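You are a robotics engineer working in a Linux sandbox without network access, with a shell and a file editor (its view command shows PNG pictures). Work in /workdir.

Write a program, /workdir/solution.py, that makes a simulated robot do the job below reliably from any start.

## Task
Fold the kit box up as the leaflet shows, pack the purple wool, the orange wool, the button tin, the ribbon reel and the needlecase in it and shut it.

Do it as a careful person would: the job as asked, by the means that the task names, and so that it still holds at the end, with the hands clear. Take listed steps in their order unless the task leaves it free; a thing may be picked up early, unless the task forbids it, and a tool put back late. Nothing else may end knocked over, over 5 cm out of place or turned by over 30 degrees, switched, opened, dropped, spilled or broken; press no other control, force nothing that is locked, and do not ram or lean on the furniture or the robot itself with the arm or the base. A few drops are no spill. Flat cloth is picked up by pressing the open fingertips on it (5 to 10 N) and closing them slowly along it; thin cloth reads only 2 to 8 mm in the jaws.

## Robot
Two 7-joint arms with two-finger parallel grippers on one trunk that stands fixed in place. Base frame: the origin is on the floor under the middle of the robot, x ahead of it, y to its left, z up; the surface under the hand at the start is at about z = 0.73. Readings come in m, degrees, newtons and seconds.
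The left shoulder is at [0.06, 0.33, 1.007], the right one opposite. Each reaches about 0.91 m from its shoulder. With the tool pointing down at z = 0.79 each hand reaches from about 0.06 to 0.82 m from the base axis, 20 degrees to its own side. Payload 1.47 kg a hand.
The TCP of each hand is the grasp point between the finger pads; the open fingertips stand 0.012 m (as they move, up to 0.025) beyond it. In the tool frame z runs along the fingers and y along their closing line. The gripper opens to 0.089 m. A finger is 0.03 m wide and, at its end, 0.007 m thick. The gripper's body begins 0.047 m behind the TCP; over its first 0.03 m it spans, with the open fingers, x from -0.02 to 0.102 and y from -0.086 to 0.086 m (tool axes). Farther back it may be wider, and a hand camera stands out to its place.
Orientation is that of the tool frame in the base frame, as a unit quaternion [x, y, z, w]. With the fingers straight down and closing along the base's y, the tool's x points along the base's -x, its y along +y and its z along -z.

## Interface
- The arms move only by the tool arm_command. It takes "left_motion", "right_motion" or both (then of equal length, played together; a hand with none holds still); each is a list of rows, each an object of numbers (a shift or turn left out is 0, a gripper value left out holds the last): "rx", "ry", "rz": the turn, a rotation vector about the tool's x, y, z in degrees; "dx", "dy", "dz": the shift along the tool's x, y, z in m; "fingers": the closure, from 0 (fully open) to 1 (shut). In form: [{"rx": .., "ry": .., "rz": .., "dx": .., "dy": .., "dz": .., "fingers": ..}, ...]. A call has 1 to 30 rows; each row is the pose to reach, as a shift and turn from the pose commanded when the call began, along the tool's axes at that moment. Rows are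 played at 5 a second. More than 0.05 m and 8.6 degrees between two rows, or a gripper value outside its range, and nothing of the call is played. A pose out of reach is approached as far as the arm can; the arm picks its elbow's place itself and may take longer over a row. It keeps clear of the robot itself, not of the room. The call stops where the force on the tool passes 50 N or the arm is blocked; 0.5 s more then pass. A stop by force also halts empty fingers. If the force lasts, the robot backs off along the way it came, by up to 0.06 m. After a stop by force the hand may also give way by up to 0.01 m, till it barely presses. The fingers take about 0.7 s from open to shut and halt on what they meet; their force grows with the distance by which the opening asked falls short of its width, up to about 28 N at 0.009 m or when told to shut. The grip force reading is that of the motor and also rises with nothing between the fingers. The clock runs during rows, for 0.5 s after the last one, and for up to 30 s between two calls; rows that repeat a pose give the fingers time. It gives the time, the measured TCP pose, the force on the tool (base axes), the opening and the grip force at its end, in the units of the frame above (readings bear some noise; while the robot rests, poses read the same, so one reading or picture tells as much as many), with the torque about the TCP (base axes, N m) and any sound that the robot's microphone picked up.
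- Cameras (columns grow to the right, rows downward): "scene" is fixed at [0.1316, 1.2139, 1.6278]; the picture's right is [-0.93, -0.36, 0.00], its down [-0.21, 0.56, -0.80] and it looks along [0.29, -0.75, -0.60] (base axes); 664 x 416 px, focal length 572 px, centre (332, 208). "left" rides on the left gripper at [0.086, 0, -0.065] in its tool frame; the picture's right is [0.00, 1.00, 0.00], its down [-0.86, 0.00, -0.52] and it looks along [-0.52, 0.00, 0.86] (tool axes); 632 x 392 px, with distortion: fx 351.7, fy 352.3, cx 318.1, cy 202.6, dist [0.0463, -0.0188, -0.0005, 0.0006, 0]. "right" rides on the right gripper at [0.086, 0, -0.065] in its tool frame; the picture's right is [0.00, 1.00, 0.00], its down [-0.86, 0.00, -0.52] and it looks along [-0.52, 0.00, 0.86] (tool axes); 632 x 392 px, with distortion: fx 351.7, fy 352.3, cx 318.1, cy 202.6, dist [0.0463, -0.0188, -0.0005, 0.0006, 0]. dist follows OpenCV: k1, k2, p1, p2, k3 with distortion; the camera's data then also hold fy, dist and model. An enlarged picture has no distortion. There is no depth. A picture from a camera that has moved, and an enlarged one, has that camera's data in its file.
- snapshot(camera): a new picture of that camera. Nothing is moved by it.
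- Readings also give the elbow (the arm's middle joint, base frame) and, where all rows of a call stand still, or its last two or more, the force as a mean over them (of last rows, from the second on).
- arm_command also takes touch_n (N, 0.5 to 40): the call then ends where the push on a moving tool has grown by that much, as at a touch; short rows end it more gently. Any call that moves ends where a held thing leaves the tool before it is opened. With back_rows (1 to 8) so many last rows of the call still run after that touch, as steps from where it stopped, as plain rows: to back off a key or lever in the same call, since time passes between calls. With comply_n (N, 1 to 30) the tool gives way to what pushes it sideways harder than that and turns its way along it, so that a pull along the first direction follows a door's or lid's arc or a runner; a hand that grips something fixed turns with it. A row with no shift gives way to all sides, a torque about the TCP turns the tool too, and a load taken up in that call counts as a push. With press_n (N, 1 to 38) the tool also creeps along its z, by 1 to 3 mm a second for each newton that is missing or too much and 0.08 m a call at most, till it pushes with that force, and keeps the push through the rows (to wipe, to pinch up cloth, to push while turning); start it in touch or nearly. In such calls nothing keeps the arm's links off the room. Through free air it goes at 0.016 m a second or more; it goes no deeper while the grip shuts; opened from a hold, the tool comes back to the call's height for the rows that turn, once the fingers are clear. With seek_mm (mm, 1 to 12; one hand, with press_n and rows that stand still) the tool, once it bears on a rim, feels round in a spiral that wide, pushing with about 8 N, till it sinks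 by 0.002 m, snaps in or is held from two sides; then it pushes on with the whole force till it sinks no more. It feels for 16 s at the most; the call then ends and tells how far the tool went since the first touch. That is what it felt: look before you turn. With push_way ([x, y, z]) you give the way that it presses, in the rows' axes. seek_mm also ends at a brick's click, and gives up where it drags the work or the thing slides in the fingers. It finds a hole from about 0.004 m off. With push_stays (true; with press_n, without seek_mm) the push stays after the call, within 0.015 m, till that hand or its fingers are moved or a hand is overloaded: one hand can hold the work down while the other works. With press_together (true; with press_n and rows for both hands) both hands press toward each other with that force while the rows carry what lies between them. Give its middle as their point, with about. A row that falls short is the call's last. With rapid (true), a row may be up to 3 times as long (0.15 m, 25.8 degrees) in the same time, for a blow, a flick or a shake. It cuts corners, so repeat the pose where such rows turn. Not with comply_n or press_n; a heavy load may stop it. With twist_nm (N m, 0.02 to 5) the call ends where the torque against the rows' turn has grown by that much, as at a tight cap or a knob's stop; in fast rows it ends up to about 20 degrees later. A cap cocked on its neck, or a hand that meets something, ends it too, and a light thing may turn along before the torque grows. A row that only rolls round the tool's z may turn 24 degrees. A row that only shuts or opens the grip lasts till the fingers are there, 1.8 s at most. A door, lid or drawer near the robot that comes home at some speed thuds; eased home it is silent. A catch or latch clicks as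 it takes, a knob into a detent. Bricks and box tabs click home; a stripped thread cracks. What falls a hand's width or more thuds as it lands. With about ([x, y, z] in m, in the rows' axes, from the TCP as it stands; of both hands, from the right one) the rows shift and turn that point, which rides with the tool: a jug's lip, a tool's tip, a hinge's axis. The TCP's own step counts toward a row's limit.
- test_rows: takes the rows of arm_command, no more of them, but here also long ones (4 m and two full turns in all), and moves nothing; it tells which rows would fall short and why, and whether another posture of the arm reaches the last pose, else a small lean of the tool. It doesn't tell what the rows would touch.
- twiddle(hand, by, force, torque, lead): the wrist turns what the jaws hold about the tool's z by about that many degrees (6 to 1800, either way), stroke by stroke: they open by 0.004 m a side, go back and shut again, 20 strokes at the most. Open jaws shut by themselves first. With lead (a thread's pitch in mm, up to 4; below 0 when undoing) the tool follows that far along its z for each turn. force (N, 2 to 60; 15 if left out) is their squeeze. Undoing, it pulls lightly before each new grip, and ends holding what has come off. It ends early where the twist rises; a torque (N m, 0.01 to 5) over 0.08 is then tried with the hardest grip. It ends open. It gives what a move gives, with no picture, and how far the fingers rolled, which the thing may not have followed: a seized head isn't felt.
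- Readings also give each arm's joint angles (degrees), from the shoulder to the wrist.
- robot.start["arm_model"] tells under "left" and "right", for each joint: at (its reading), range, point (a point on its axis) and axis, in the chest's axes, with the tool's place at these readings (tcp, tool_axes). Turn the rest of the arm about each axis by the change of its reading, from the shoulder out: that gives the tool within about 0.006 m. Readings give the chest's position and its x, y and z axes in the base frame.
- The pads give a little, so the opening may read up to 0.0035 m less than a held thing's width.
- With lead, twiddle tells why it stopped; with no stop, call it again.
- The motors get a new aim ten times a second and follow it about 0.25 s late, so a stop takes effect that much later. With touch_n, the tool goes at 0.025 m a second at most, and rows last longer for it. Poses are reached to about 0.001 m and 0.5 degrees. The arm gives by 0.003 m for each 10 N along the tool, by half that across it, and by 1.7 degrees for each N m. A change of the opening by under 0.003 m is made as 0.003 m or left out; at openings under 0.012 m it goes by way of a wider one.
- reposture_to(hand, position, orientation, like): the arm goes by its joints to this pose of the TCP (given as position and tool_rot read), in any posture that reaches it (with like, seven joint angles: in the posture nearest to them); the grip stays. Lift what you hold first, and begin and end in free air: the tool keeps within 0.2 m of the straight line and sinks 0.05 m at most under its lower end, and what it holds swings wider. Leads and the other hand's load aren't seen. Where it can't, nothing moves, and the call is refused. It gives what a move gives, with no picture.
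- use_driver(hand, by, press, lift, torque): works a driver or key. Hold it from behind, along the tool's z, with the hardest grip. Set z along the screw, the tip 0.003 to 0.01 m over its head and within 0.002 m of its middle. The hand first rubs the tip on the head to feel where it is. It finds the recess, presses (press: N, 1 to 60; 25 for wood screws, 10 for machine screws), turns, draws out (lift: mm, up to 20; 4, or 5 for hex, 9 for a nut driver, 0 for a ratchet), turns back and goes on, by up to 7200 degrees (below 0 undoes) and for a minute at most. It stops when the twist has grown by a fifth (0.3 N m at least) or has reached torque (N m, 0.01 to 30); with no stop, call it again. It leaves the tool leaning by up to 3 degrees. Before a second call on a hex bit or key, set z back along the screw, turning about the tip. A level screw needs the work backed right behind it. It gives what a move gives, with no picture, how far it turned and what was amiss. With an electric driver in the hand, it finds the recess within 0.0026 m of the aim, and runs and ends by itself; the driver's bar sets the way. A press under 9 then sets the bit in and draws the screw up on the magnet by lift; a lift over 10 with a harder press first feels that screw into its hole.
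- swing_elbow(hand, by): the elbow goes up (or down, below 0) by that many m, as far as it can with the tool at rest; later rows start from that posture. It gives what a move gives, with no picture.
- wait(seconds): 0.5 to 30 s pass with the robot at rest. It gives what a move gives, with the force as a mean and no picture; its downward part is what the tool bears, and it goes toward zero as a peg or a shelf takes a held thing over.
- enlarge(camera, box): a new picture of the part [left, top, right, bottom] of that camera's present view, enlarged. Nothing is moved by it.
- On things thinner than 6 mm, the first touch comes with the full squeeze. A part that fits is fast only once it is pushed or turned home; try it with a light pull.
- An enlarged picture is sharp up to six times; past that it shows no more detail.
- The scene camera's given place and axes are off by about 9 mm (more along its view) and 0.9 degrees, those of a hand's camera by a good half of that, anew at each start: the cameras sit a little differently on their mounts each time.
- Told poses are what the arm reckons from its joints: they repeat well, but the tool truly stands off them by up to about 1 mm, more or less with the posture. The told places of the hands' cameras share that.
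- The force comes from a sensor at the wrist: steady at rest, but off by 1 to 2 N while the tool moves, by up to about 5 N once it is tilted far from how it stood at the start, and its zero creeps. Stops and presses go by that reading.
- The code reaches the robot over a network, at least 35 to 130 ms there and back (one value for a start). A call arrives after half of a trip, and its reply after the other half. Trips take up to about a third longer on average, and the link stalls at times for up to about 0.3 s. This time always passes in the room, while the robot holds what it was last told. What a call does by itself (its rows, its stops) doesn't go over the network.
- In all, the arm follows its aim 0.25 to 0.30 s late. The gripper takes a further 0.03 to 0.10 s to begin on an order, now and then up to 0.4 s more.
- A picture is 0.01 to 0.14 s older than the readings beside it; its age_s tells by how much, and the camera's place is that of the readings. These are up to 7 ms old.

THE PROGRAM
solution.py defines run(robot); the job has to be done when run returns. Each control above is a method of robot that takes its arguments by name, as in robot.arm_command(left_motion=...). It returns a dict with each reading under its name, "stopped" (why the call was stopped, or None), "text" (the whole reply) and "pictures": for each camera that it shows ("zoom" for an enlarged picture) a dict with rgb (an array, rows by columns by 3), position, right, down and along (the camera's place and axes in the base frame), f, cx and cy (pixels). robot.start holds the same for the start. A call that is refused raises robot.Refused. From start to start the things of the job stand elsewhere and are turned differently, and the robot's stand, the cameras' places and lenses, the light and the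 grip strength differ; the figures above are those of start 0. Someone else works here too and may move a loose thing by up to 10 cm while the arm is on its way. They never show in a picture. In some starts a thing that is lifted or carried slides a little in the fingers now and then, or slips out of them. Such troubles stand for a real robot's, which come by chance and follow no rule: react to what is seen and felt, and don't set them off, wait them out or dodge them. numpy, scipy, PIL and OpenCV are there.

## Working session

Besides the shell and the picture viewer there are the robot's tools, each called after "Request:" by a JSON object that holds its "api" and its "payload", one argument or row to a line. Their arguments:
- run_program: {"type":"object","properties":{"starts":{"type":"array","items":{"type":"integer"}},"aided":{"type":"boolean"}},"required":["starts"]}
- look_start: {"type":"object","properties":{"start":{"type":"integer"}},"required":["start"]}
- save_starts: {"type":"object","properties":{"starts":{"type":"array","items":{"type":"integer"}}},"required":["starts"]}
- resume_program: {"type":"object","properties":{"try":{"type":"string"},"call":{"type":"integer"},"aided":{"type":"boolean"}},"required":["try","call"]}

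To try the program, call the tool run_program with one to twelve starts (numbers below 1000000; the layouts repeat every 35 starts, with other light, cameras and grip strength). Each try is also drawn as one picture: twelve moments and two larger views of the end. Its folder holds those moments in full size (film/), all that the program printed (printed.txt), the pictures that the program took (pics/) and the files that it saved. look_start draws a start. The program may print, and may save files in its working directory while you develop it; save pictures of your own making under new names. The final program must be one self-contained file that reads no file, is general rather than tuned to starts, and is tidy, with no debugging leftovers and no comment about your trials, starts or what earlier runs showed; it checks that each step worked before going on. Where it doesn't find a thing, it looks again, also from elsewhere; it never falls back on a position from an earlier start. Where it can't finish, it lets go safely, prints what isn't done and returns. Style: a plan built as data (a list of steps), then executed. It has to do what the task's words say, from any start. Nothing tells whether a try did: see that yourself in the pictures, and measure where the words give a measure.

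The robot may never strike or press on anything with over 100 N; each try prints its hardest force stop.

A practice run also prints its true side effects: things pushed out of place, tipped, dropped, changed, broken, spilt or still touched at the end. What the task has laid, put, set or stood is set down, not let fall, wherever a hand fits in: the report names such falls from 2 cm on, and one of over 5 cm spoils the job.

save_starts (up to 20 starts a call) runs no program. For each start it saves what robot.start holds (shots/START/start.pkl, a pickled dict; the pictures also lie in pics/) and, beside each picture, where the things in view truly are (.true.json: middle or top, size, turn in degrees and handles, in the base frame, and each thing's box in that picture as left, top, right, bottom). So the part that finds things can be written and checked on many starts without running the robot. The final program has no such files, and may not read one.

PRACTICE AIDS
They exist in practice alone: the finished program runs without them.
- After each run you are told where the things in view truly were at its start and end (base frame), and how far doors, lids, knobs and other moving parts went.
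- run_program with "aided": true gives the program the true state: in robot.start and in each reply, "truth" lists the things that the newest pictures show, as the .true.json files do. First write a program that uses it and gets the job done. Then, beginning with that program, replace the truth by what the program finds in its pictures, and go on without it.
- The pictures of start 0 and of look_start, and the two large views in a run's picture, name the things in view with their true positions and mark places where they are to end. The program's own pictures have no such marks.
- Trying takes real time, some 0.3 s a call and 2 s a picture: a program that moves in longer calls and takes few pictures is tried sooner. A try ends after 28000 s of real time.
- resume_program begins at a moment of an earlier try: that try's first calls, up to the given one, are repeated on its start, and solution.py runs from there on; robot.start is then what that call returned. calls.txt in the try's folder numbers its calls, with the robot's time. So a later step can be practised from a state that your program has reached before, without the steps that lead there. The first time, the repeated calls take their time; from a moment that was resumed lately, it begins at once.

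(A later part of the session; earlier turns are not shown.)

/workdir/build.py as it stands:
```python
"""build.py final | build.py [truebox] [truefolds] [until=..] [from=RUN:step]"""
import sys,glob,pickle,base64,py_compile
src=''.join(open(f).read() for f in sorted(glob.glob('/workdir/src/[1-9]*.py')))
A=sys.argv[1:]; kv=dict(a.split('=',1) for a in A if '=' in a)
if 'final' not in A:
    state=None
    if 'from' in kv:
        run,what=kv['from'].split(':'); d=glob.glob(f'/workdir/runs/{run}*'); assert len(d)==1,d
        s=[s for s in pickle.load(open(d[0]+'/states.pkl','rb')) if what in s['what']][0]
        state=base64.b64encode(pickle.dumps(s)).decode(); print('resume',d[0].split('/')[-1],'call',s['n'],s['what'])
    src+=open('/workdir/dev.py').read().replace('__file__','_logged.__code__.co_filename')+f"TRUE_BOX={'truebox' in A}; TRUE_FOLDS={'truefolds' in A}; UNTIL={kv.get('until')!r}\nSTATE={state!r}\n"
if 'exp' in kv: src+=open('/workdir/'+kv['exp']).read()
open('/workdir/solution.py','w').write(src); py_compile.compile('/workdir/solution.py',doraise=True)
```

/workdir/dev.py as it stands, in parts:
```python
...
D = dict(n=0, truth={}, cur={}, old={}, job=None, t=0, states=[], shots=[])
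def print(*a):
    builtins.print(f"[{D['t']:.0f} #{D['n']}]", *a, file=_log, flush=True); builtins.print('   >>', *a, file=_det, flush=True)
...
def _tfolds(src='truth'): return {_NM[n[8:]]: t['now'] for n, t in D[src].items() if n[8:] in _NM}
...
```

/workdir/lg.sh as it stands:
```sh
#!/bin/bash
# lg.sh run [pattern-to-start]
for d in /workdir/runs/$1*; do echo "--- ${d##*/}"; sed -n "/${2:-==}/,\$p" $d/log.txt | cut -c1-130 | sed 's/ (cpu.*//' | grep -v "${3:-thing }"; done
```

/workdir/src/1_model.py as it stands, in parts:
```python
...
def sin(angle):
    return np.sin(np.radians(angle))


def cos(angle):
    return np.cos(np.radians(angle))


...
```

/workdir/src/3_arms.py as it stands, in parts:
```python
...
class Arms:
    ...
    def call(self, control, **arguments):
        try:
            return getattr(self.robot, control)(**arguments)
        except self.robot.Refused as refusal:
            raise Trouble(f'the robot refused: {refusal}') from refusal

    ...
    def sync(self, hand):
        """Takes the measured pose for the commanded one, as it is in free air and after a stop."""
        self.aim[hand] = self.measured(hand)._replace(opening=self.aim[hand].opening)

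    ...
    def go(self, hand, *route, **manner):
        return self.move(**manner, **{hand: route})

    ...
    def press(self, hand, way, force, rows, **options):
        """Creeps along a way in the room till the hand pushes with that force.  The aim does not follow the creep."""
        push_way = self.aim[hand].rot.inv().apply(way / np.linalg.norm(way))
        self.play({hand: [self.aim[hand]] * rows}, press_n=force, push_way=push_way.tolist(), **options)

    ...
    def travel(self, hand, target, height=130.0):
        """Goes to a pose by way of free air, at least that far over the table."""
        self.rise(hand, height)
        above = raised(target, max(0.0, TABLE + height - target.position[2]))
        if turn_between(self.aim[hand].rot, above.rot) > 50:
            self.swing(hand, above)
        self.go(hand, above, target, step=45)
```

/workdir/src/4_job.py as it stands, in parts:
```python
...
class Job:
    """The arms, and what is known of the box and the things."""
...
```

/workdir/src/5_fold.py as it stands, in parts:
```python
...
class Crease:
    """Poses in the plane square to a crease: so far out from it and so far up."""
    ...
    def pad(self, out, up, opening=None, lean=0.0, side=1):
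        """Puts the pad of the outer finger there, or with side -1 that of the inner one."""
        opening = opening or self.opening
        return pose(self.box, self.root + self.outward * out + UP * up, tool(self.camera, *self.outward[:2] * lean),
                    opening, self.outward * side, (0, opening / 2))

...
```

View /workdir/pics/leaf.png

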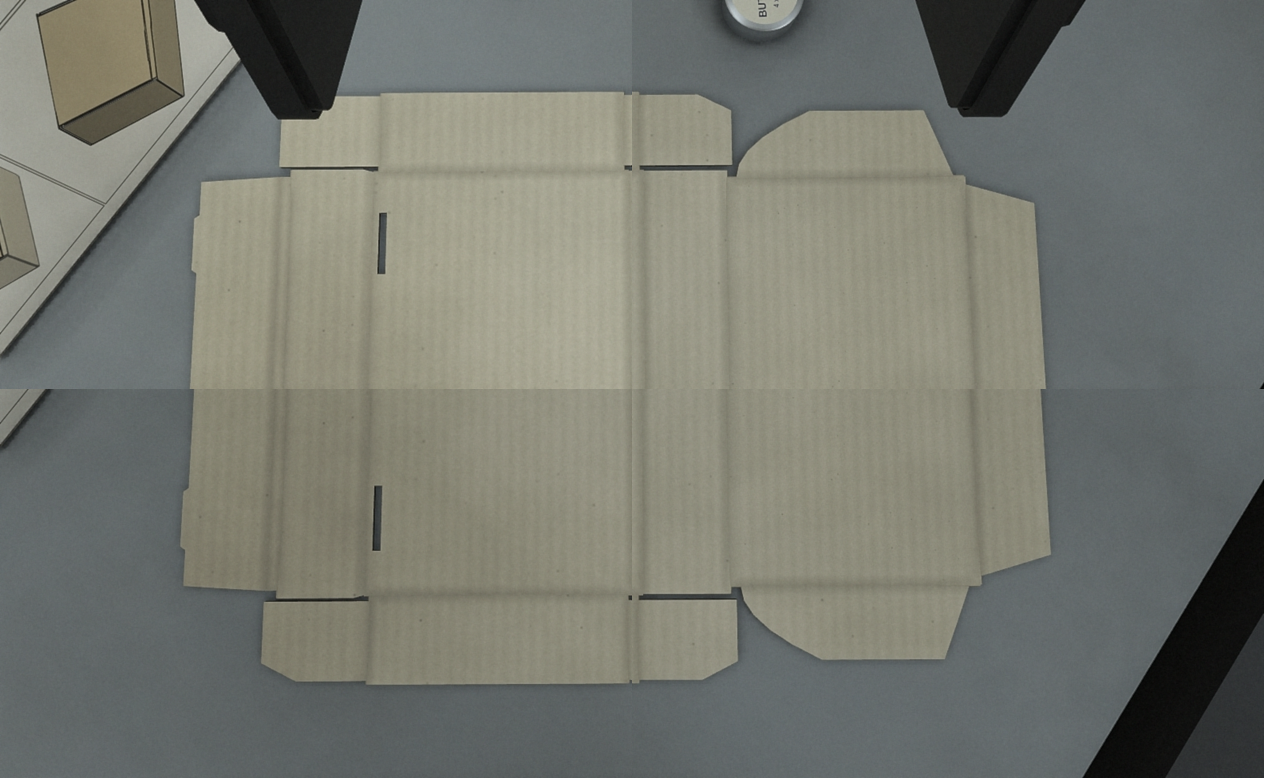

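```bash
cd /workdir && ./lg.sh 060_start6 "raise the side" | head -50; grep -v ">>" runs/060_start6/detail.txt | grep -n "lift_edge" | cut -c1-150 | head -60
```

```text
--- 060_start6
[170 #94] == raise the side walls
[182 #101]   fit 475 172 -1.5 err(0.3 -1.2 -0.5) 770 / 840
[235 #125]   fit 477 172 -1.8 err(0.7 -1.3 0.2) 705 / 985
[235 #125]   fold ('side', 1) 96.0 true 92.9
[235 #125]   fold ('side', -1) 93.0 true 92.3
[235 #125] == turn in the front ears
[250 #134]   fit 472 169 -2.1 err(0.2 -0.7 -0.1) 1065 / 1460
[286 #148]   fit 472 170 -2.1 err(-0.7 -0.5 -0.1) 1225 / 1580
[286 #148]   fold ('ear', 1, -1) 42.0 true 86.3
[286 #148]   fold ('ear', -1, -1) 57.0 true 86.5
[286 #148] == raise the front wall
[325 #168] raise the front wall: the edge slips off the finger
[344 #181]   fit 471 173 -1.9 err(-0.2 -44.9 0.1) 245 / 1520
[344 #181]   fit 473 218 -2.0 err(-0.5 -0.5 0.0) 750 / 1155
[394 #210]   fit 474 219 -1.6 err(-0.1 -0.6 -0.6) 1705 / 2050
[394 #210]   fold front 42.0 true 48.0
[394 #210] == roll the front wall over and lock it
[434 #232]   fit 473 219 -2.0 err(-0.0 -0.7 -0.0) 905 / 1185
[434 #232]   fold front 126.0 true 89.4
[434 #232] == turn in the back ears
[448 #241]   fit 471 219 -2.1 err(0.7 -0.7 -0.1) 780 / 965
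[484 #255]   fit 471 219 -2.0 err(1.1 -0.8 0.0) 660 / 815
[484 #255]   fold ('ear', 1, 1) 30.0 true 86.7
[484 #255]   fold ('ear', -1, 1) 33.0 true 86.2
[484 #255] == fold the wings
[496 #262] fold the wings: a pose is out of reach
[506 #269] fold the wings: a pose is out of reach
[517 #276] fold the wings: a pose is out of reach
[522 #279] Not done: fold the wings; fold the flap; raise the back wall; pack the purple wool; pack the orange wool; pack the butt
[522 #279] end e++=87 bac=-0 w+=0 lid=0 s+=90 fla=0 e-+=86 w-=0 e+-=90 fro=89 s-=90 top=88 e--=90 inn=91
102:#102 183.9 travel:524<lift_edge:924 w81.9 R(-2 1 34)
103:#103 185.4 lift_edge:926<raise_sides:955 L(0 -0 1) w79.7 R(-2 1 34) STOP row 4 (left hand): the force on the tool changed by as much as w
104:#104 186.6 lift_edge:929<raise_sides:955 L(2 -0 4) w80.0 R(-2 1 34)
105:#105 188.6 press:496<lift_edge:930 L(8 -0 1) w81.3 R(-2 1 34)
106:#106 192.5 lift_edge:934<raise_sides:955 L(7 0 4) w81.3 R(-2 1 34) s+=60
113:#113 210.2 travel:524<lift_edge:924 w80.0 R(-4 -0 35)
114:#114 211.7 lift_edge:926<raise_sides:955 w80.0 R(-3 0 35) STOP row 4 (left hand): the force on the tool changed by as much as w
115:#115 212.9 lift_edge:929<raise_sides:955 L(-4 -0 4) w81.3 R(-3 0 34)
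116:#116 214.9 press:496<lift_edge:930 L(-9 -0 8) w83.2 R(-3 0 34)
117:#117 216.4 lift_edge:934<raise_sides:955 L(-3 -1 0) w80.3 R(-3 0 34) STOP row 3 (left hand): the held thing left the tool; the commanded p
118:#118 217.2 lift_edge:934<raise_sides:955 L(-11 -1 -1) w81.9 R(-2 1 34)
119:#119 220.4 lift_edge:934<raise_sides:955 L(-13 2 13) w84.5 R(-3 0 35) s-=58
150:#150 291.9 travel:524<lift_edge:924 L(-1 -1 30) w80.0
151:#151 293.3 lift_edge:926<crease_front:988 L(-1 -1 30) w80.0 STOP row 4 (right hand): the force on the tool changed by as much as 
152:#152 294.6 lift_edge:929<crease_front:988 L(-1 -1 29) R(-1 -2 5) w80.6
153:#153 296.6 press:496<lift_edge:930 L(-1 -1 29) R(-2 -7 5) w82.6
154:#154 300.4 lift_edge:934<crease_front:988 L(-1 -1 30) w80.0 fro=2 top=3 inn=-2
156:#156 303.9 travel:524<lift_edge:924 L(-1 -1 30) w80.0
157:#157 305.4 lift_edge:926<crease_front:988 L(-1 -0 30) w80.0 STOP row 4 (right hand): the force on the tool changed by as much as 
158:#158 306.6 lift_edge:929<crease_front:988 L(-1 -1 30) R(-1 -1 4) w80.6
159:#159 308.6 press:496<lift_edge:930 L(-1 -0 29) R(-2 -7 5) w82.6
160:#160 310.3 lift_edge:934<crease_front:988 L(-1 0 30) R(-0 -1 0) w80.3 top=7 inn=1 fro=3 STOP row 4 (right hand): the held thing left the tool; the
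161:#161 311.1 lift_edge:934<crease_front:988 L(-1 0 30) R(-1 -6 1) w81.3 fro=5
162:#162 314.2 lift_edge:934<crease_front:988 L(-1 0 30) R(0 -2 1) w80.3 inn=10 top=17 fro=52
164:#164 316.9 travel:524<lift_edge:924 L(-1 -0 29) w80.0 fro=16
165:#165 318.0 lift_edge:926<crease_front:988 L(-1 -0 29) R(-1 1 0) w80.0 STOP row 3 (right hand): the force on the tool changed by as much as 
166:#166 319.2 lift_edge:929<crease_front:988 L(-1 0 30) w80.0 fro=14
167:#167 321.3 press:496<lift_edge:930 L(-1 0 29) R(-2 -7 2) w82.6 fro=17
168:#168 325.1 lift_edge:934<crease_front:988 L(-1 0 29) w80.0 inn=5 top=12 fro=64
183:#183 348.2 travel:524<lift_edge:924 L(0 -2 30) R(-1 0 2) w80.0 fro=19
184:#184 349.7 lift_edge:926<crease_front:988 L(-0 -2 30) R(0 -0 2) w80.0 fro=6 STOP row 4 (right hand): the force on the tool changed by as much as 
185:#185 351.0 lift_edge:929<crease_front:988 L(0 -2 30) R(-1 -2 4) w80.6 fro=8
186:#186 353.0 press:496<lift_edge:930 L(0 -2 30) R(-2 -7 6) w82.6 fro=10
187:#187 354.6 lift_edge:934<crease_front:988 L(-0 -2 30) R(-0 -1 0) w80.3 fro=15 STOP row 4 (right hand): the held thing left the tool; the commanded
188:#188 355.6 lift_edge:934<crease_front:988 L(-0 -2 30) w80.0 fro=18
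189:#189 358.6 lift_edge:934<crease_front:988 L(-0 -2 31) w80.0 inn=5 top=12 fro=58
191:#191 361.3 travel:524<lift_edge:924 L(-1 -1 31) R(-1 0 1) w80.0 fro=16
192:#192 362.7 lift_edge:926<crease_front:988 L(-1 -1 30) R(0 -0 2) w80.0 fro=5 STOP row 4 (right hand): the force on the tool changed by as much as 
193:#193 364.1 lift_edge:929<crease_front:988 L(-1 -1 30) R(-1 -2 4) w80.6 fro=7
194:#194 366.2 press:496<lift_edge:930 L(-1 -1 30) R(-2 -7 6) w82.9
195:#195 367.9 lift_edge:934<crease_front:988 L(-1 -1 31) R(0 -1 1) w80.3 fro=16 STOP row 4 (right hand): the held thing left the tool; the commanded 
196:#196 368.9 lift_edge:934<crease_front:988 L(-1 -1 31) R(-1 -1 0) w80.3
197:#197 371.9 lift_edge:934<crease_front:988 L(-1 -1 30) R(-1 -2 -0) w80.0 inn=5 top=12 fro=58
199:#199 374.6 travel:524<lift_edge:924 L(-1 -1 31) w80.0 fro=16
200:#200 375.7 lift_edge:926<crease_front:988 L(-1 -1 31) w80.0 fro=13 STOP row 3 (right hand): the force on the tool changed by as much as 
201:#201 377.0 lift_edge:929<crease_front:988 L(-1 -1 30) R(-1 -0 2) w80.0
202:#202 379.0 press:496<lift_edge:930 L(-1 -1 30) R(-4 -7 3) w82.6 fro=17
203:#203 382.9 lift_edge:934<crease_front:988 L(-2 2 31) R(-1 -7 -0) w79.4 inn=5 top=12 fro=62
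```

```bash
cd /workdir && grep -v ">>" runs/060_start0/detail.txt | awk '{n=substr($1,2)+0} n>=124 && n<=312' | cut -c1-140 | grep -v "travel\|look"
```

```text
#127 204.6 pin:599<take_hold:628 R(-1 -0 1) w0.0
#128 207.1 press:496<pin:600 R(-4 -2 27) w0.0
#132 212.6 lift_edge:926<raise_sides:955 w79.9 R(-2 -0 36) STOP row 4 (left hand): the force on the tool changed by as much as w
#133 213.8 lift_edge:929<raise_sides:955 L(1 -0 2) w80.3 R(-2 -0 35)
#134 215.8 press:496<lift_edge:930 L(9 -1 -0) w81.7 R(-3 -0 36)
#135 219.7 lift_edge:934<raise_sides:955 L(7 -1 5) w82.1 R(-2 -0 35) s+=61
#136 222.7 bend_over:943<raise_sides:956 L(10 -0 13) w81.7 R(-5 -1 36) s+=138 e+-=-5 e++=-5
#137 228.5 press:496<bend_over:945 L(20 -0 22) w86.4 R(-6 -1 36) s+=161 e+-=-79 e++=-78
#138 229.9 bend_over:946<raise_sides:956 L(1 -1 4) w82.1 R(-2 -0 35) s+=156 e+-=-67 e++=-67 STOP row 3 (left hand): the held thing left the 
#139 231.5 bend_over:946<raise_sides:956 L(1 0 1) w80.3 R(-4 -1 36) s+=113 e+-=-41 e++=-41
#140 233.3 bend_over:946<raise_sides:956 w79.9 R(-4 -1 36) s+=92
#143 238.0 lift_edge:926<raise_sides:955 w79.9 R(-4 -1 36) STOP row 4 (left hand): the force on the tool changed by as much as w
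#144 239.2 lift_edge:929<raise_sides:955 L(-4 0 7) w81.7 R(-3 -1 36)
#145 241.2 press:496<lift_edge:930 L(-8 -0 8) w82.8 R(-3 -1 36)
#146 245.1 lift_edge:934<raise_sides:955 L(-12 2 12) w83.9 R(-2 -0 35) s-=57 KIT[483 169 1 y-5 t0]
#147 248.1 bend_over:943<raise_sides:956 L(-16 1 21) w83.5 R(2 2 34) s-=144 e--=-18 e-+=-18
#148 253.9 press:496<bend_over:945 L(-21 1 23) w85.3 R(3 3 34) s-=161 e--=-78 e-+=-78
#149 256.3 bend_over:946<raise_sides:956 w80.3 R(-2 -1 37) s-=92 e--=-41 e-+=-41
#153 262.2 press:496<unpin:608 R(2 2 9) w0.0 KIT[479 165 1 y-5 t0]
#154 263.6 rise:504<take_hold:623 w0.0
#157 269.5 pin:599<take_hold:628 w0.0
#158 271.9 press:496<pin:600 L(-4 -1 26) w0.0
#163 281.9 turn_ears:972 L(-1 -1 30) w0.0 e+-=46
#164 287.8 turn_ears:973 L(-1 -1 30) R(-1 -0 0) w0.0 e+-=152 s+=86
#165 290.2 turn_ears:975 L(-1 -1 30) w0.0 e+-=86
#168 295.8 turn_ears:972 L(-1 -1 31) w0.0 e--=46
#169 301.6 turn_ears:973 L(-1 -1 30) w0.0 e--=152 s-=86
#170 304.1 turn_ears:975 L(-1 -1 30) w0.0 e--=86
#177 316.8 lift_edge:926<crease_front:988 L(-1 -1 30) w79.9 STOP row 4 (right hand): the force on the tool changed by as much as 
#178 318.0 lift_edge:929<crease_front:988 L(-1 -1 30) R(0 -3 3) w80.6
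#179 320.0 press:496<lift_edge:930 L(-1 -1 30) R(-1 -9 5) w82.4
#180 323.8 lift_edge:934<crease_front:988 L(-1 -1 30) w79.9
#183 328.0 lift_edge:926<crease_front:988 L(-2 0 31) w79.9 STOP row 4 (right hand): the force on the tool changed by as much as 
#184 329.2 lift_edge:929<crease_front:988 L(-2 0 31) R(-0 -2 3) w80.6
#185 331.2 press:496<lift_edge:930 L(-2 0 31) R(-1 -8 5) w82.4
#186 335.1 lift_edge:934<crease_front:988 L(-2 0 30) w79.9
#189 339.3 lift_edge:926<crease_front:988 L(-2 0 31) w79.9 STOP row 4 (right hand): the force on the tool changed by as much as 
#190 340.5 lift_edge:929<crease_front:988 L(-2 0 30) R(0 -2 3) w80.3
#191 342.5 press:496<lift_edge:930 L(-2 0 30) R(-2 -8 5) w82.4
#192 346.4 lift_edge:934<crease_front:988 L(-1 0 30) R(-0 -4 4) w81.4 inn=14 top=23 fro=48
#193 348.0 crease_front:989 L(-2 1 30) R(-1 -1 0) w35.3 inn=6 top=15 fro=82 e+-=89 e--=89
#194 350.2 crease_front:990 L(-2 1 30) R(-0 -2 3) w31.0 inn=13 top=59 fro=91 e+-=94 e--=93
#195 353.1 crease_front:991 L(-2 1 30) w30.2 inn=1 top=28 fro=47 e+-=86
#196 354.1 rise:504<crease_front:993 L(-2 1 31) w30.2
#202 368.4 lock_front:1009 L(-1 0 30) R(0 -1 2) w59.0 top=54 inn=9 fro=91 e+-=93 e--=93
#203 369.9 lock_front:1012 L(-1 0 30) R(-1 -1 4) w50.0 top=69 inn=11
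#204 371.7 lock_front:1012 L(-1 0 30) R(-0 0 3) w44.6 top=85 inn=9 s+=89 s-=89 STOP row 4 (right hand): the held thing left the tool; the co
#205 372.5 lock_front:1012 L(-1 0 30) R(-0 -2 4) w45.4 top=90
#206 373.8 lock_front:1012 L(-1 0 30) R(-2 -4 9) w36.7 top=98 inn=20
#207 375.0 lock_front:1012 L(-1 0 30) R(-1 -3 9) w28.4 inn=41
#208 376.2 lock_front:1012 L(-1 1 30) R(-1 -1 8) w21.2 inn=58 e+-=91 e--=91
#209 378.6 lock_front:1013 L(-1 0 30) R(1 -1 3) w32.0 inn=54 fro=89
#210 380.0 lock_front:1015 L(-1 1 30) R(0 -3 4) w26.3 inn=62
#211 381.4 lock_front:1015 L(-1 1 30) R(-0 -5 5) w16.6 inn=99 top=73
#212 383.0 lock_front:1015 L(-1 1 30) R(1 -6 0) w9.4 inn=109 top=71
#213 384.6 lock_front:1015 L(-2 0 31) R(5 1 -6) w9.4
#214 386.2 lock_front:1015 L(-2 0 31) R(-0 -2 1) w13.3 inn=102 top=77
#215 388.8 lock_front:1016 L(-2 0 31) w0.0
#216 389.8 lock_front:1017 L(-2 0 32) w0.0
#217 392.9 press:496<lock_front:1018 L(-1 1 30) R(-6 -5 19) w0.0 top=94 inn=86 fro=91 heard: click, click
#218 394.1 rise:504<lock_front:1020 L(-1 0 31) w0.0
#223 401.8 press:496<unpin:608 L(1 0 6) w0.0 KIT[475 165 1 y-5 t0]
#224 403.2 rise:504<take_hold:623 w0.0
#228 410.1 take_hold:631 w9.7 KIT[476 169 1 y-5 t0]
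#233 419.4 turn_ears:972 w0.0 e++=45
#234 425.3 turn_ears:973 L(-1 -0 -1) w0.0 e++=152
#235 427.7 turn_ears:975 w0.0 e++=86
#238 433.3 turn_ears:972 w0.0 R(0 -1 2) e-+=44
#239 439.1 turn_ears:973 w0.0 e-+=153
#240 441.5 turn_ears:975 L(-1 -1 -1) w0.0 e-+=87
#245 449.5 fingers:491<take_hold:622 w30.2
#246 450.7 rise:504<take_hold:623 w30.2
#250 457.7 pin:599<take_hold:628 w0.0
#251 460.1 press:496<pin:600 R(-2 -3 23) w0.0
#255 465.7 lift_edge:926<fold_wings:1030 w79.6 R(-1 -2 34) STOP row 4 (left hand): the force on the tool changed by as much as w
#256 466.9 lift_edge:929<fold_wings:1030 L(2 -1 2) w79.9 R(-1 -2 35)
#257 468.9 press:496<lift_edge:930 L(9 -0 0) w81.7 R(-1 -2 35) w+=2
#258 472.7 lift_edge:934<fold_wings:1030 w79.6 R(-1 -2 34) w+=14
#261 476.7 lift_edge:926<fold_wings:1030 w79.6 R(-1 -2 35) STOP row 4 (left hand): the force on the tool changed by as much as w
#262 477.9 lift_edge:929<fold_wings:1030 L(1 0 2) w79.9 R(-1 -2 35)
#263 480.0 press:496<lift_edge:930 L(7 0 2) w81.7 R(-1 -2 35) w+=17
#264 483.8 lift_edge:934<fold_wings:1030 L(3 -0 -1) w79.9 R(-1 -2 34) w+=74
#265 486.8 bend_over:943<fold_wings:1031 L(2 -0 8) w81.4 R(-1 -2 34) w+=172
#266 489.2 bend_over:946<fold_wings:1031 w79.6 R(-1 -2 34) w+=90
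#269 494.1 lift_edge:926<fold_wings:1030 w79.6 R(-1 -2 35) STOP row 4 (left hand): the force on the tool changed by as much as w
#270 495.4 lift_edge:929<fold_wings:1030 L(-4 -0 8) w81.4 R(-1 -2 34)
#271 497.9 press:496<lift_edge:930 L(-8 1 9) w83.2 R(-1 -2 34)
#272 501.8 lift_edge:934<fold_wings:1030 L(-13 -2 12) w84.2 R(-0 -1 34) w-=55
#273 504.8 bend_over:943<fold_wings:1031 L(-5 0 13) w83.2 R(-0 -1 34) w-=172
#274 507.2 bend_over:946<fold_wings:1031 w80.6 R(-1 -1 34) w-=90
#280 517.9 lift_edge:926<fold_flap:1037 w79.9 R(-1 -2 34) STOP row 4 (left hand): the force on the tool changed by as much as w
#281 519.1 lift_edge:929<fold_flap:1037 L(-0 2 4) w80.6 R(-1 -2 34)
#282 521.1 press:496<lift_edge:930 L(0 7 1) w82.1 R(-1 -2 35)
#283 524.9 lift_edge:934<fold_flap:1037 L(-1 8 7) w82.4 R(-1 -2 34) fla=61
#284 528.1 bend_over:943<fold_flap:1038 L(-2 1 5) w31.3 R(-0 -2 34) fla=105
#285 530.5 bend_over:946<fold_flap:1038 w29.9 R(-0 -2 34) fla=54
#290 538.2 press:496<unpin:608 R(1 3 11) w0.0 KIT[474 166 1 y-5 t0]
#291 539.7 rise:504<take_hold:623 w0.0
#295 545.5 pin:599<take_hold:628 w0.0
#296 548.0 press:496<pin:600 R(-3 -2 21) w0.0
#301 556.4 raise_back:1052 L(-1 -1 -1) w36.7 R(-2 -0 25)
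#302 558.0 raise_back:1053 L(-1 -1 -1) w3.2 R(-1 0 25)
#303 564.7 raise_back:1056 L(-1 4 3) w2.9 R(-1 0 25) e-+=90 bac=90 lid=4
#304 566.9 raise_back:1057 L(1 1 2) w3.2 R(-1 0 25) e-+=87 lid=1 bac=50
#305 569.1 raise_back:1058 w29.9 R(-1 0 25) bac=40
#309 576.3 press:496<unpin:608 R(1 1 6) w0.0 KIT[473 164 1 y-6 t0]
#310 577.7 rise:504<take_hold:623 w0.0
```

```bash
cd /workdir && cat > x.py <<'E'


def trial(job, hand, crease, names, force, top, spiral, below=7):
    arms, edge, radius = job.arms, crease.width, crease.width - 5
    arms.travel(hand, crease.pad(edge + 7, 7, lean=3), 30)
    through = crease.pad(edge + 7, -5, lean=3)
    if not arms.go(hand, through, step=3, touch=2):
        return 'notouch'
    level = arms.aim[hand].position[2] - through.position[2] - below
    arms.go(hand, crease.pad(edge + 5, level, lean=3), crease.pad(edge, level, lean=3), step=4)
    arms.press(hand, crease.box.rot.apply(-crease.outward), force, 7)
    f = np.round(crease.box.rot.inv().apply(arms.force(hand)))
    arc = [crease.pad(np.sqrt(radius ** 2 - up ** 2) - spiral * min(up / 15, 1), level + up, lean=min(3 + 5 * up, top))
           for up in (0, 1.5, 3, 4.5, 7, 10, 14, 18)]
    arms.aim[hand] = arc[0]
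    n = D['n']
    arms.go(hand, *arc[1:], dwell=1)
    if not any(k in _tfolds('cur') for k in names): arms.call('snapshot', camera=hand)
    out = f"lev {level:.1f} f{f} calls {D['n'] - n} " + ' '.join(f'{_tfolds("cur").get(k, -99):.0f}' for k in names)
    arms.sync(hand)
    arms.go(hand, crease.pad(edge + 20, 20, lean=3), dwell=1)
    arms.sync(hand)
    return out

def run(robot):
    job = Job(robot)
    crease = Crease(job.box, 'front', 102, 0, 80)
    job.arms.travel('right', crease.pad(120, 30, lean=3))
    for rep in range(3):
        for force, top, spiral in ((10, 3, 0), (10, 22, 0), (5, 3, 0), (5, 22, 0), (10, 22, 3), (5, 22, 3)):
            try: print(force, top, spiral, trial(job, 'right', crease, ('front', 'top', 'inner'), force, top, spiral))
            except Trouble as t: print(force, top, spiral, t)
E
python3 build.py from=060_start0:"raise the front" exp=x.py
```

```text
resume 060_start0 call 174 raise the front wall
```

Request:
{"api": "resume_program", "payload": {
  "try": "060_start0",
  "call": 174,
  "aided": true
}}

```text
start 0: the program ran to its end; ended at 483 s after 112 calls; force stops 0; side effects: kit box is still touched; picture: runs/061_start0/film.png
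truly, at the start (base frame, m): kit box middle [0.49, 0.285, 0.731], turned -51.0 degrees; purple wool middle [0.818, -0.112, 0.739], turned 170.0 degrees; kit box inside top [0.492, 0.286, 0.733], turned -51.0 degrees; orange wool middle [0.544, 0.045, 0.739], turned -166.0 degrees; button tin middle [0.778, 0.006, 0.739], turned -100.0 degrees; ribbon reel middle [0.631, 0.019, 0.738], turned 132.0 degrees; needlecase middle [0.426, 0.045, 0.738], turned -86.0 degrees; kit box front wall middle [0.411, 0.221, 0.731], turned to -0.0 degrees (shut 90.0, open 0.0); kit box wall top middle [0.39, 0.204, 0.731], turned to -0.0 degrees (shut 90.0, open 0.0); kit box left front ear middle [0.335, 0.315, 0.731], turned to -0.0 degrees (shut 90.0, open 0.0); kit box inner wall middle [0.368, 0.187, 0.731], turned to -0.0 degrees (shut 90.0, open 0.0); kit box left side middle [0.414, 0.379, 0.731], turned to 0.0 degrees (shut 90.0, open 0.0); kit box right front ear middle [0.486, 0.126, 0.731], turned to -0.0 degrees (shut 90.0, open 0.0); kit box right side middle [0.566, 0.19, 0.731], turned to 0.0 degrees (shut 90.0, open 0.0); kit box back wall middle [0.569, 0.348, 0.731], turned to -0.0 degrees (shut 90.0, open 0.0); kit box left back ear middle [0.493, 0.442, 0.731], turned to 0.0 degrees (shut 90.0, open 0.0)
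truly, at the end (base frame, m): kit box middle [0.48, 0.167, 0.731], turned -5.0 degrees; purple wool middle [0.818, -0.112, 0.739], turned 170.0 degrees; kit box inside top [0.48, 0.169, 0.733], turned -5.0 degrees; orange wool middle [0.56, -0.1, 0.739], turned -180.0 degrees; button tin middle [0.778, 0.006, 0.739], turned -100.0 degrees; ribbon reel middle [0.659, -0.052, 0.738], turned 126.0 degrees; needlecase middle [0.419, -0.092, 0.738], turned -98.0 degrees; kit box inner wall middle [0.466, 0.011, 0.732], turned to 0.9 degrees (shut 90.0, open 0.0); kit box wall top middle [0.469, 0.039, 0.732], turned to 0.7 degrees (shut 90.0, open 0.0); kit box back wall middle [0.489, 0.268, 0.732], turned to 0.3 degrees (shut 90.0, open 0.0); kit box front wall middle [0.471, 0.066, 0.731], turned to -0.0 degrees (shut 90.0, open 0.0); kit box left front ear middle [0.405, 0.098, 0.758], turned to 85.9 degrees (shut 90.0, open 0.0); kit box right side middle [0.578, 0.159, 0.756], turned to 86.0 degrees (shut 90.0, open 0.0); kit box right front ear middle [0.542, 0.086, 0.758], turned to 85.8 degrees (shut 90.0, open 0.0); kit box left side middle [0.383, 0.176, 0.756], turned to 86.4 degrees (shut 90.0, open 0.0); kit box right back ear middle [0.604, 0.25, 0.755], turned to -41.1 degrees (shut 90.0, open 0.0)
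truly, parts that move: kit box front wall turns from 90 (shut) to 0 (open) degrees: -0 at the start, -0 to 6.3 on the way, -0 at the end; kit box wall top turns from 90 (shut) to 0 (open) degrees: -0 at the start, -0.1 to 5.3 on the way, 0.7 at the end; kit box left front ear turns from 90 (shut) to 0 (open) degrees: -0 at the start, -78.3 to 152.1 on the way, 85.9 at the end; kit box inner wall turns from 90 (shut) to 0 (open) degrees: -0 at the start, -0 to 4.9 on the way, 0.9 at the end; kit box left side turns from 90 (shut) to 0 (open) degrees: 0 at the start, 0 to 160.9 on the way, 86.4 at the end; kit box right front ear turns from 90 (shut) to 0 (open) degrees: -0 at the start, -78.6 to 151.9 on the way, 85.8 at the end; kit box right side turns from 90 (shut) to 0 (open) degrees: 0 at the start, 0 to 161 on the way, 86 at the end; kit box back wall turns from 90 (shut) to 0 (open) degrees: -0 at the start, -0 to 0.3 on the way, 0.3 at the end
```

```bash
cd /workdir && cat runs/061*/log.txt
```

```text
[323 #182] 10 3 0 lev -2.2 f[-2. -9.  5.] calls 1 4 5 4
[332 #188] 10 22 0 lev -2.2 f[-2. -8.  5.] calls 1 5 4 4
[341 #194] 5 3 0 lev -2.5 f[-1. -4.  5.] calls 1 6 3 3
[351 #200] 5 22 0 lev -2.3 f[-1. -4.  3.] calls 1 6 4 3
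[360 #206] 10 22 3 lev -2.3 f[-1. -8.  5.] calls 1 4 5 5
[369 #212] 5 22 3 lev -2.4 f[-1. -4.  5.] calls 1 5 4 3
[378 #218] 10 3 0 lev -2.3 f[-1. -8.  5.] calls 1 4 4 4
[388 #224] 10 22 0 lev -2.2 f[-2. -8.  5.] calls 1 5 4 4
[397 #230] 5 3 0 lev -2.4 f[-1. -4.  5.] calls 1 6 3 3
[406 #236] 5 22 0 lev -2.3 f[-1. -4.  4.] calls 1 6 4 3
[415 #242] 10 22 3 lev -2.4 f[-2. -8.  6.] calls 1 4 5 4
[425 #248] 5 22 3 lev -2.5 f[-1. -4.  4.] calls 1 5 4 3
[434 #254] 10 3 0 lev -2.5 f[-2. -8.  5.] calls 1 4 4 4
[445 #262] 10 22 0 lev -2.4 f[-2. -8.  4.] calls 3 5 4 4
[454 #268] 5 3 0 lev -2.6 f[-0. -4.  3.] calls 1 6 4 3
[463 #274] 5 22 0 lev -2.5 f[-1. -4.  4.] calls 1 6 3 3
[474 #280] 10 22 3 lev -2.4 f[-1. -8.  5.] calls 1 4 5 5
[483 #286] 5 22 3 lev -2.3 f[-1. -4.  4.] calls 1 6 4 4
```

```bash
cd /workdir && cat > x.py <<'E'


def trial(job, hand, crease, names, force, top, angles, below=7):
    arms, edge, radius = job.arms, crease.width, crease.width - 5
    arms.travel(hand, crease.pad(edge + 7, 7, lean=3), 30)
    through = crease.pad(edge + 7, -5, lean=3)
    if not arms.go(hand, through, step=3, touch=2):
        return 'notouch'
    level = arms.aim[hand].position[2] - through.position[2] - below
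    arms.go(hand, crease.pad(edge + 5, level, lean=3), crease.pad(edge, level, lean=3), step=4)
    arms.press(hand, crease.box.rot.apply(-crease.outward), force, 7)
    f = np.round(crease.box.rot.inv().apply(arms.force(hand)))
    arc = [crease.pad(radius * cos(a), level + radius * sin(a), lean=min(3 + 5 * radius * sin(a), top)) for a in angles]
    arms.aim[hand] = arc[0]
    n = D['n']
    arms.go(hand, *arc[1:], dwell=1)
    if not any(k in _tfolds('cur') for k in names): arms.call('snapshot', camera=hand)
    out = f"lev {level:.1f} f{f} calls {D['n'] - n} " + ' '.join(f'{_tfolds("cur").get(k, -99):.0f}' for k in names)
    arms.sync(hand)
    arms.go(hand, crease.pad(edge + 20, 30, lean=3), dwell=1)
    arms.sync(hand)
    return out

def run(robot):
    job = Job(robot)
    crease = Crease(job.box, 'front', 102, 0, 80)
    job.arms.travel('right', crease.pad(120, 30, lean=3))
    fast, slow = (0, 1.5, 3.5, 6, 9, 12, 16, 20, 25, 30), (0, 0.9, 1.8, 2.7, 4, 6, 9, 12, 16, 20, 25, 30)
    for below in (7, 6, 8):
        for force, top, angles in ((10, 3, fast), (10, 3, slow), (10, 20, slow), (5, 3, fast), (5, 20, slow)):
            try: print(below, force, top, len(angles), trial(job, 'right', crease, ('front', 'top', 'inner'), force, top, angles, below))
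            except Trouble as t: print(force, top, t)
E
python3 build.py from=060_start6:"raise the front" exp=x.py
```

```text
resume 060_start6 call 148 raise the front wall
```

Request:
{"api": "resume_program", "payload": {
  "try": "060_start6",
  "call": 148,
  "aided": true
}}

```text
start 6: the program ran to its end; ended at 457 s after 112 calls; force stops 0; side effects: kit box is still touched; picture: runs/062_start6/film.png
truly, at the start (base frame, m): kit box middle [0.567, 0.165, 0.731], turned 125.0 degrees; purple wool middle [0.823, -0.2, 0.739], turned -36.0 degrees; kit box inside top [0.566, 0.164, 0.733], turned 125.0 degrees; orange wool middle [0.566, -0.246, 0.739], turned 44.0 degrees; button tin middle [0.562, -0.085, 0.739], turned -52.0 degrees; ribbon reel middle [0.705, -0.165, 0.738], turned 30.0 degrees; needlecase middle [0.717, -0.055, 0.738], turned -47.0 degrees; kit box right back ear middle [0.415, 0.205, 0.731], turned to 0.0 degrees (shut 90.0, open 0.0); kit box back wall middle [0.485, 0.106, 0.731], turned to -0.0 degrees (shut 90.0, open 0.0); kit box right lid wing middle [0.34, 0.139, 0.731], turned to 0.0 degrees (shut 90.0, open 0.0); kit box lid middle [0.406, 0.051, 0.731], turned to 0.0 degrees (shut 90.0, open 0.0); kit box right side middle [0.497, 0.264, 0.731], turned to 0.0 degrees (shut 90.0, open 0.0); kit box lid flap middle [0.332, -0.002, 0.731], turned to 0.0 degrees (shut 90.0, open 0.0); kit box left back ear middle [0.555, 0.008, 0.731], turned to 0.0 degrees (shut 90.0, open 0.0); kit box left lid wing middle [0.468, -0.041, 0.731], turned to 0.0 degrees (shut 90.0, open 0.0); kit box right front ear middle [0.581, 0.323, 0.731], turned to -0.0 degrees (shut 90.0, open 0.0)
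truly, at the end (base frame, m): kit box middle [0.473, 0.172, 0.731], turned -2.0 degrees; purple wool middle [0.823, -0.2, 0.739], turned -36.0 degrees; kit box inside top [0.473, 0.174, 0.733], turned -2.0 degrees; orange wool middle [0.566, -0.246, 0.739], turned 44.0 degrees; button tin middle [0.644, -0.135, 0.739], turned -49.0 degrees; ribbon reel middle [0.705, -0.165, 0.738], turned 30.0 degrees; needlecase middle [0.717, -0.055, 0.738], turned -47.0 degrees; kit box inner wall middle [0.467, 0.017, 0.745], turned to 0.6 degrees (shut 90.0, open 0.0); kit box wall top middle [0.468, 0.044, 0.74], turned to 0.4 degrees (shut 90.0, open 0.0); kit box back wall middle [0.477, 0.274, 0.732], turned to 0.4 degrees (shut 90.0, open 0.0); kit box front wall middle [0.469, 0.071, 0.735], turned to 9.2 degrees (shut 90.0, open 0.0); kit box right side middle [0.571, 0.169, 0.756], turned to 86.6 degrees (shut 90.0, open 0.0); kit box left front ear middle [0.402, 0.1, 0.757], turned to 86.3 degrees (shut 90.0, open 0.0); kit box right front ear middle [0.539, 0.095, 0.758], turned to 86.1 degrees (shut 90.0, open 0.0); kit box left side middle [0.376, 0.176, 0.756], turned to 87.7 degrees (shut 90.0, open 0.0); kit box right back ear middle [0.593, 0.262, 0.755], turned to -42.0 degrees (shut 90.0, open 0.0)
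truly, parts that move: kit box right back ear turns from 90 (shut) to 0 (open) degrees: 0 at the start, -78.9 to 0 on the way, -42 at the end; kit box back wall turns from 90 (shut) to 0 (open) degrees: -0 at the start, -0 to 0.4 on the way, 0.4 at the end; kit box right lid wing turns from 90 (shut) to 0 (open) degrees: 0 at the start, 0 to 0 on the way, 0 at the end; kit box lid turns from 90 (shut) to 0 (open) degrees: 0 at the start, -0.2 to 0 on the way, -0.2 at the end; kit box right side turns from 90 (shut) to 0 (open) degrees: 0 at the start, 0 to 161.4 on the way, 86.6 at the end; kit box lid flap turns from 90 (shut) to 0 (open) degrees: 0 at the start, 0 to 0 on the way, 0 at the end; kit box left back ear turns from 90 (shut) to 0 (open) degrees: 0 at the start, -77.9 to 0.1 on the way, -40.7 at the end; kit box left lid wing turns from 90 (shut) to 0 (open) degrees: 0 at the start, 0 to 0 on the way, 0 at the end
```

```bash
cd /workdir && cat runs/062*/log.txt
```

```text
[299 #156] 7 10 3 10 lev -2.0 f[-2. -7.  5.] calls 1 14 15 14
[312 #164] 7 10 3 12 lev -2.0 f[-2. -7.  5.] calls 3 16 12 11
[322 #170] 7 10 20 12 lev -1.9 f[-2. -7.  5.] calls 1 16 14 13
[332 #176] 7 5 3 10 lev -1.9 f[-2. -3.  3.] calls 1 18 11 10
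[342 #182] 7 5 20 12 lev -2.3 f[-1. -3.  4.] calls 1 19 10 9
[354 #190] 6 10 3 10 lev -1.0 f[-3. -7.  4.] calls 3 20 10 9
[365 #198] 6 10 3 12 lev -1.2 f[-2. -8.  4.] calls 3 22 10 8
[378 #206] 6 10 20 12 lev -0.8 f[-3. -7.  4.] calls 3 24 8 7
[389 #214] 6 5 3 10 lev -0.8 f[-1. -3.  3.] calls 3 26 8 7
[399 #220] 6 5 20 12 lev -0.2 f[-1. -3.  2.] calls 1 25 7 6
[411 #228] 8 10 3 10 lev -1.6 f[-2. -7.  5.] calls 3 26 7 6
[423 #236] 8 10 3 12 lev -1.7 f[-2. -7.  6.] calls 3 27 7 6
[435 #244] 8 10 20 12 lev -1.5 f[-2. -6.  5.] calls 3 25 6 5
[446 #252] 8 5 3 10 lev -1.5 f[-1. -3.  5.] calls 3 26 7 6
[457 #260] 8 5 20 12 lev -1.0 f[-1. -3.  3.] calls 3 25 6 5
```

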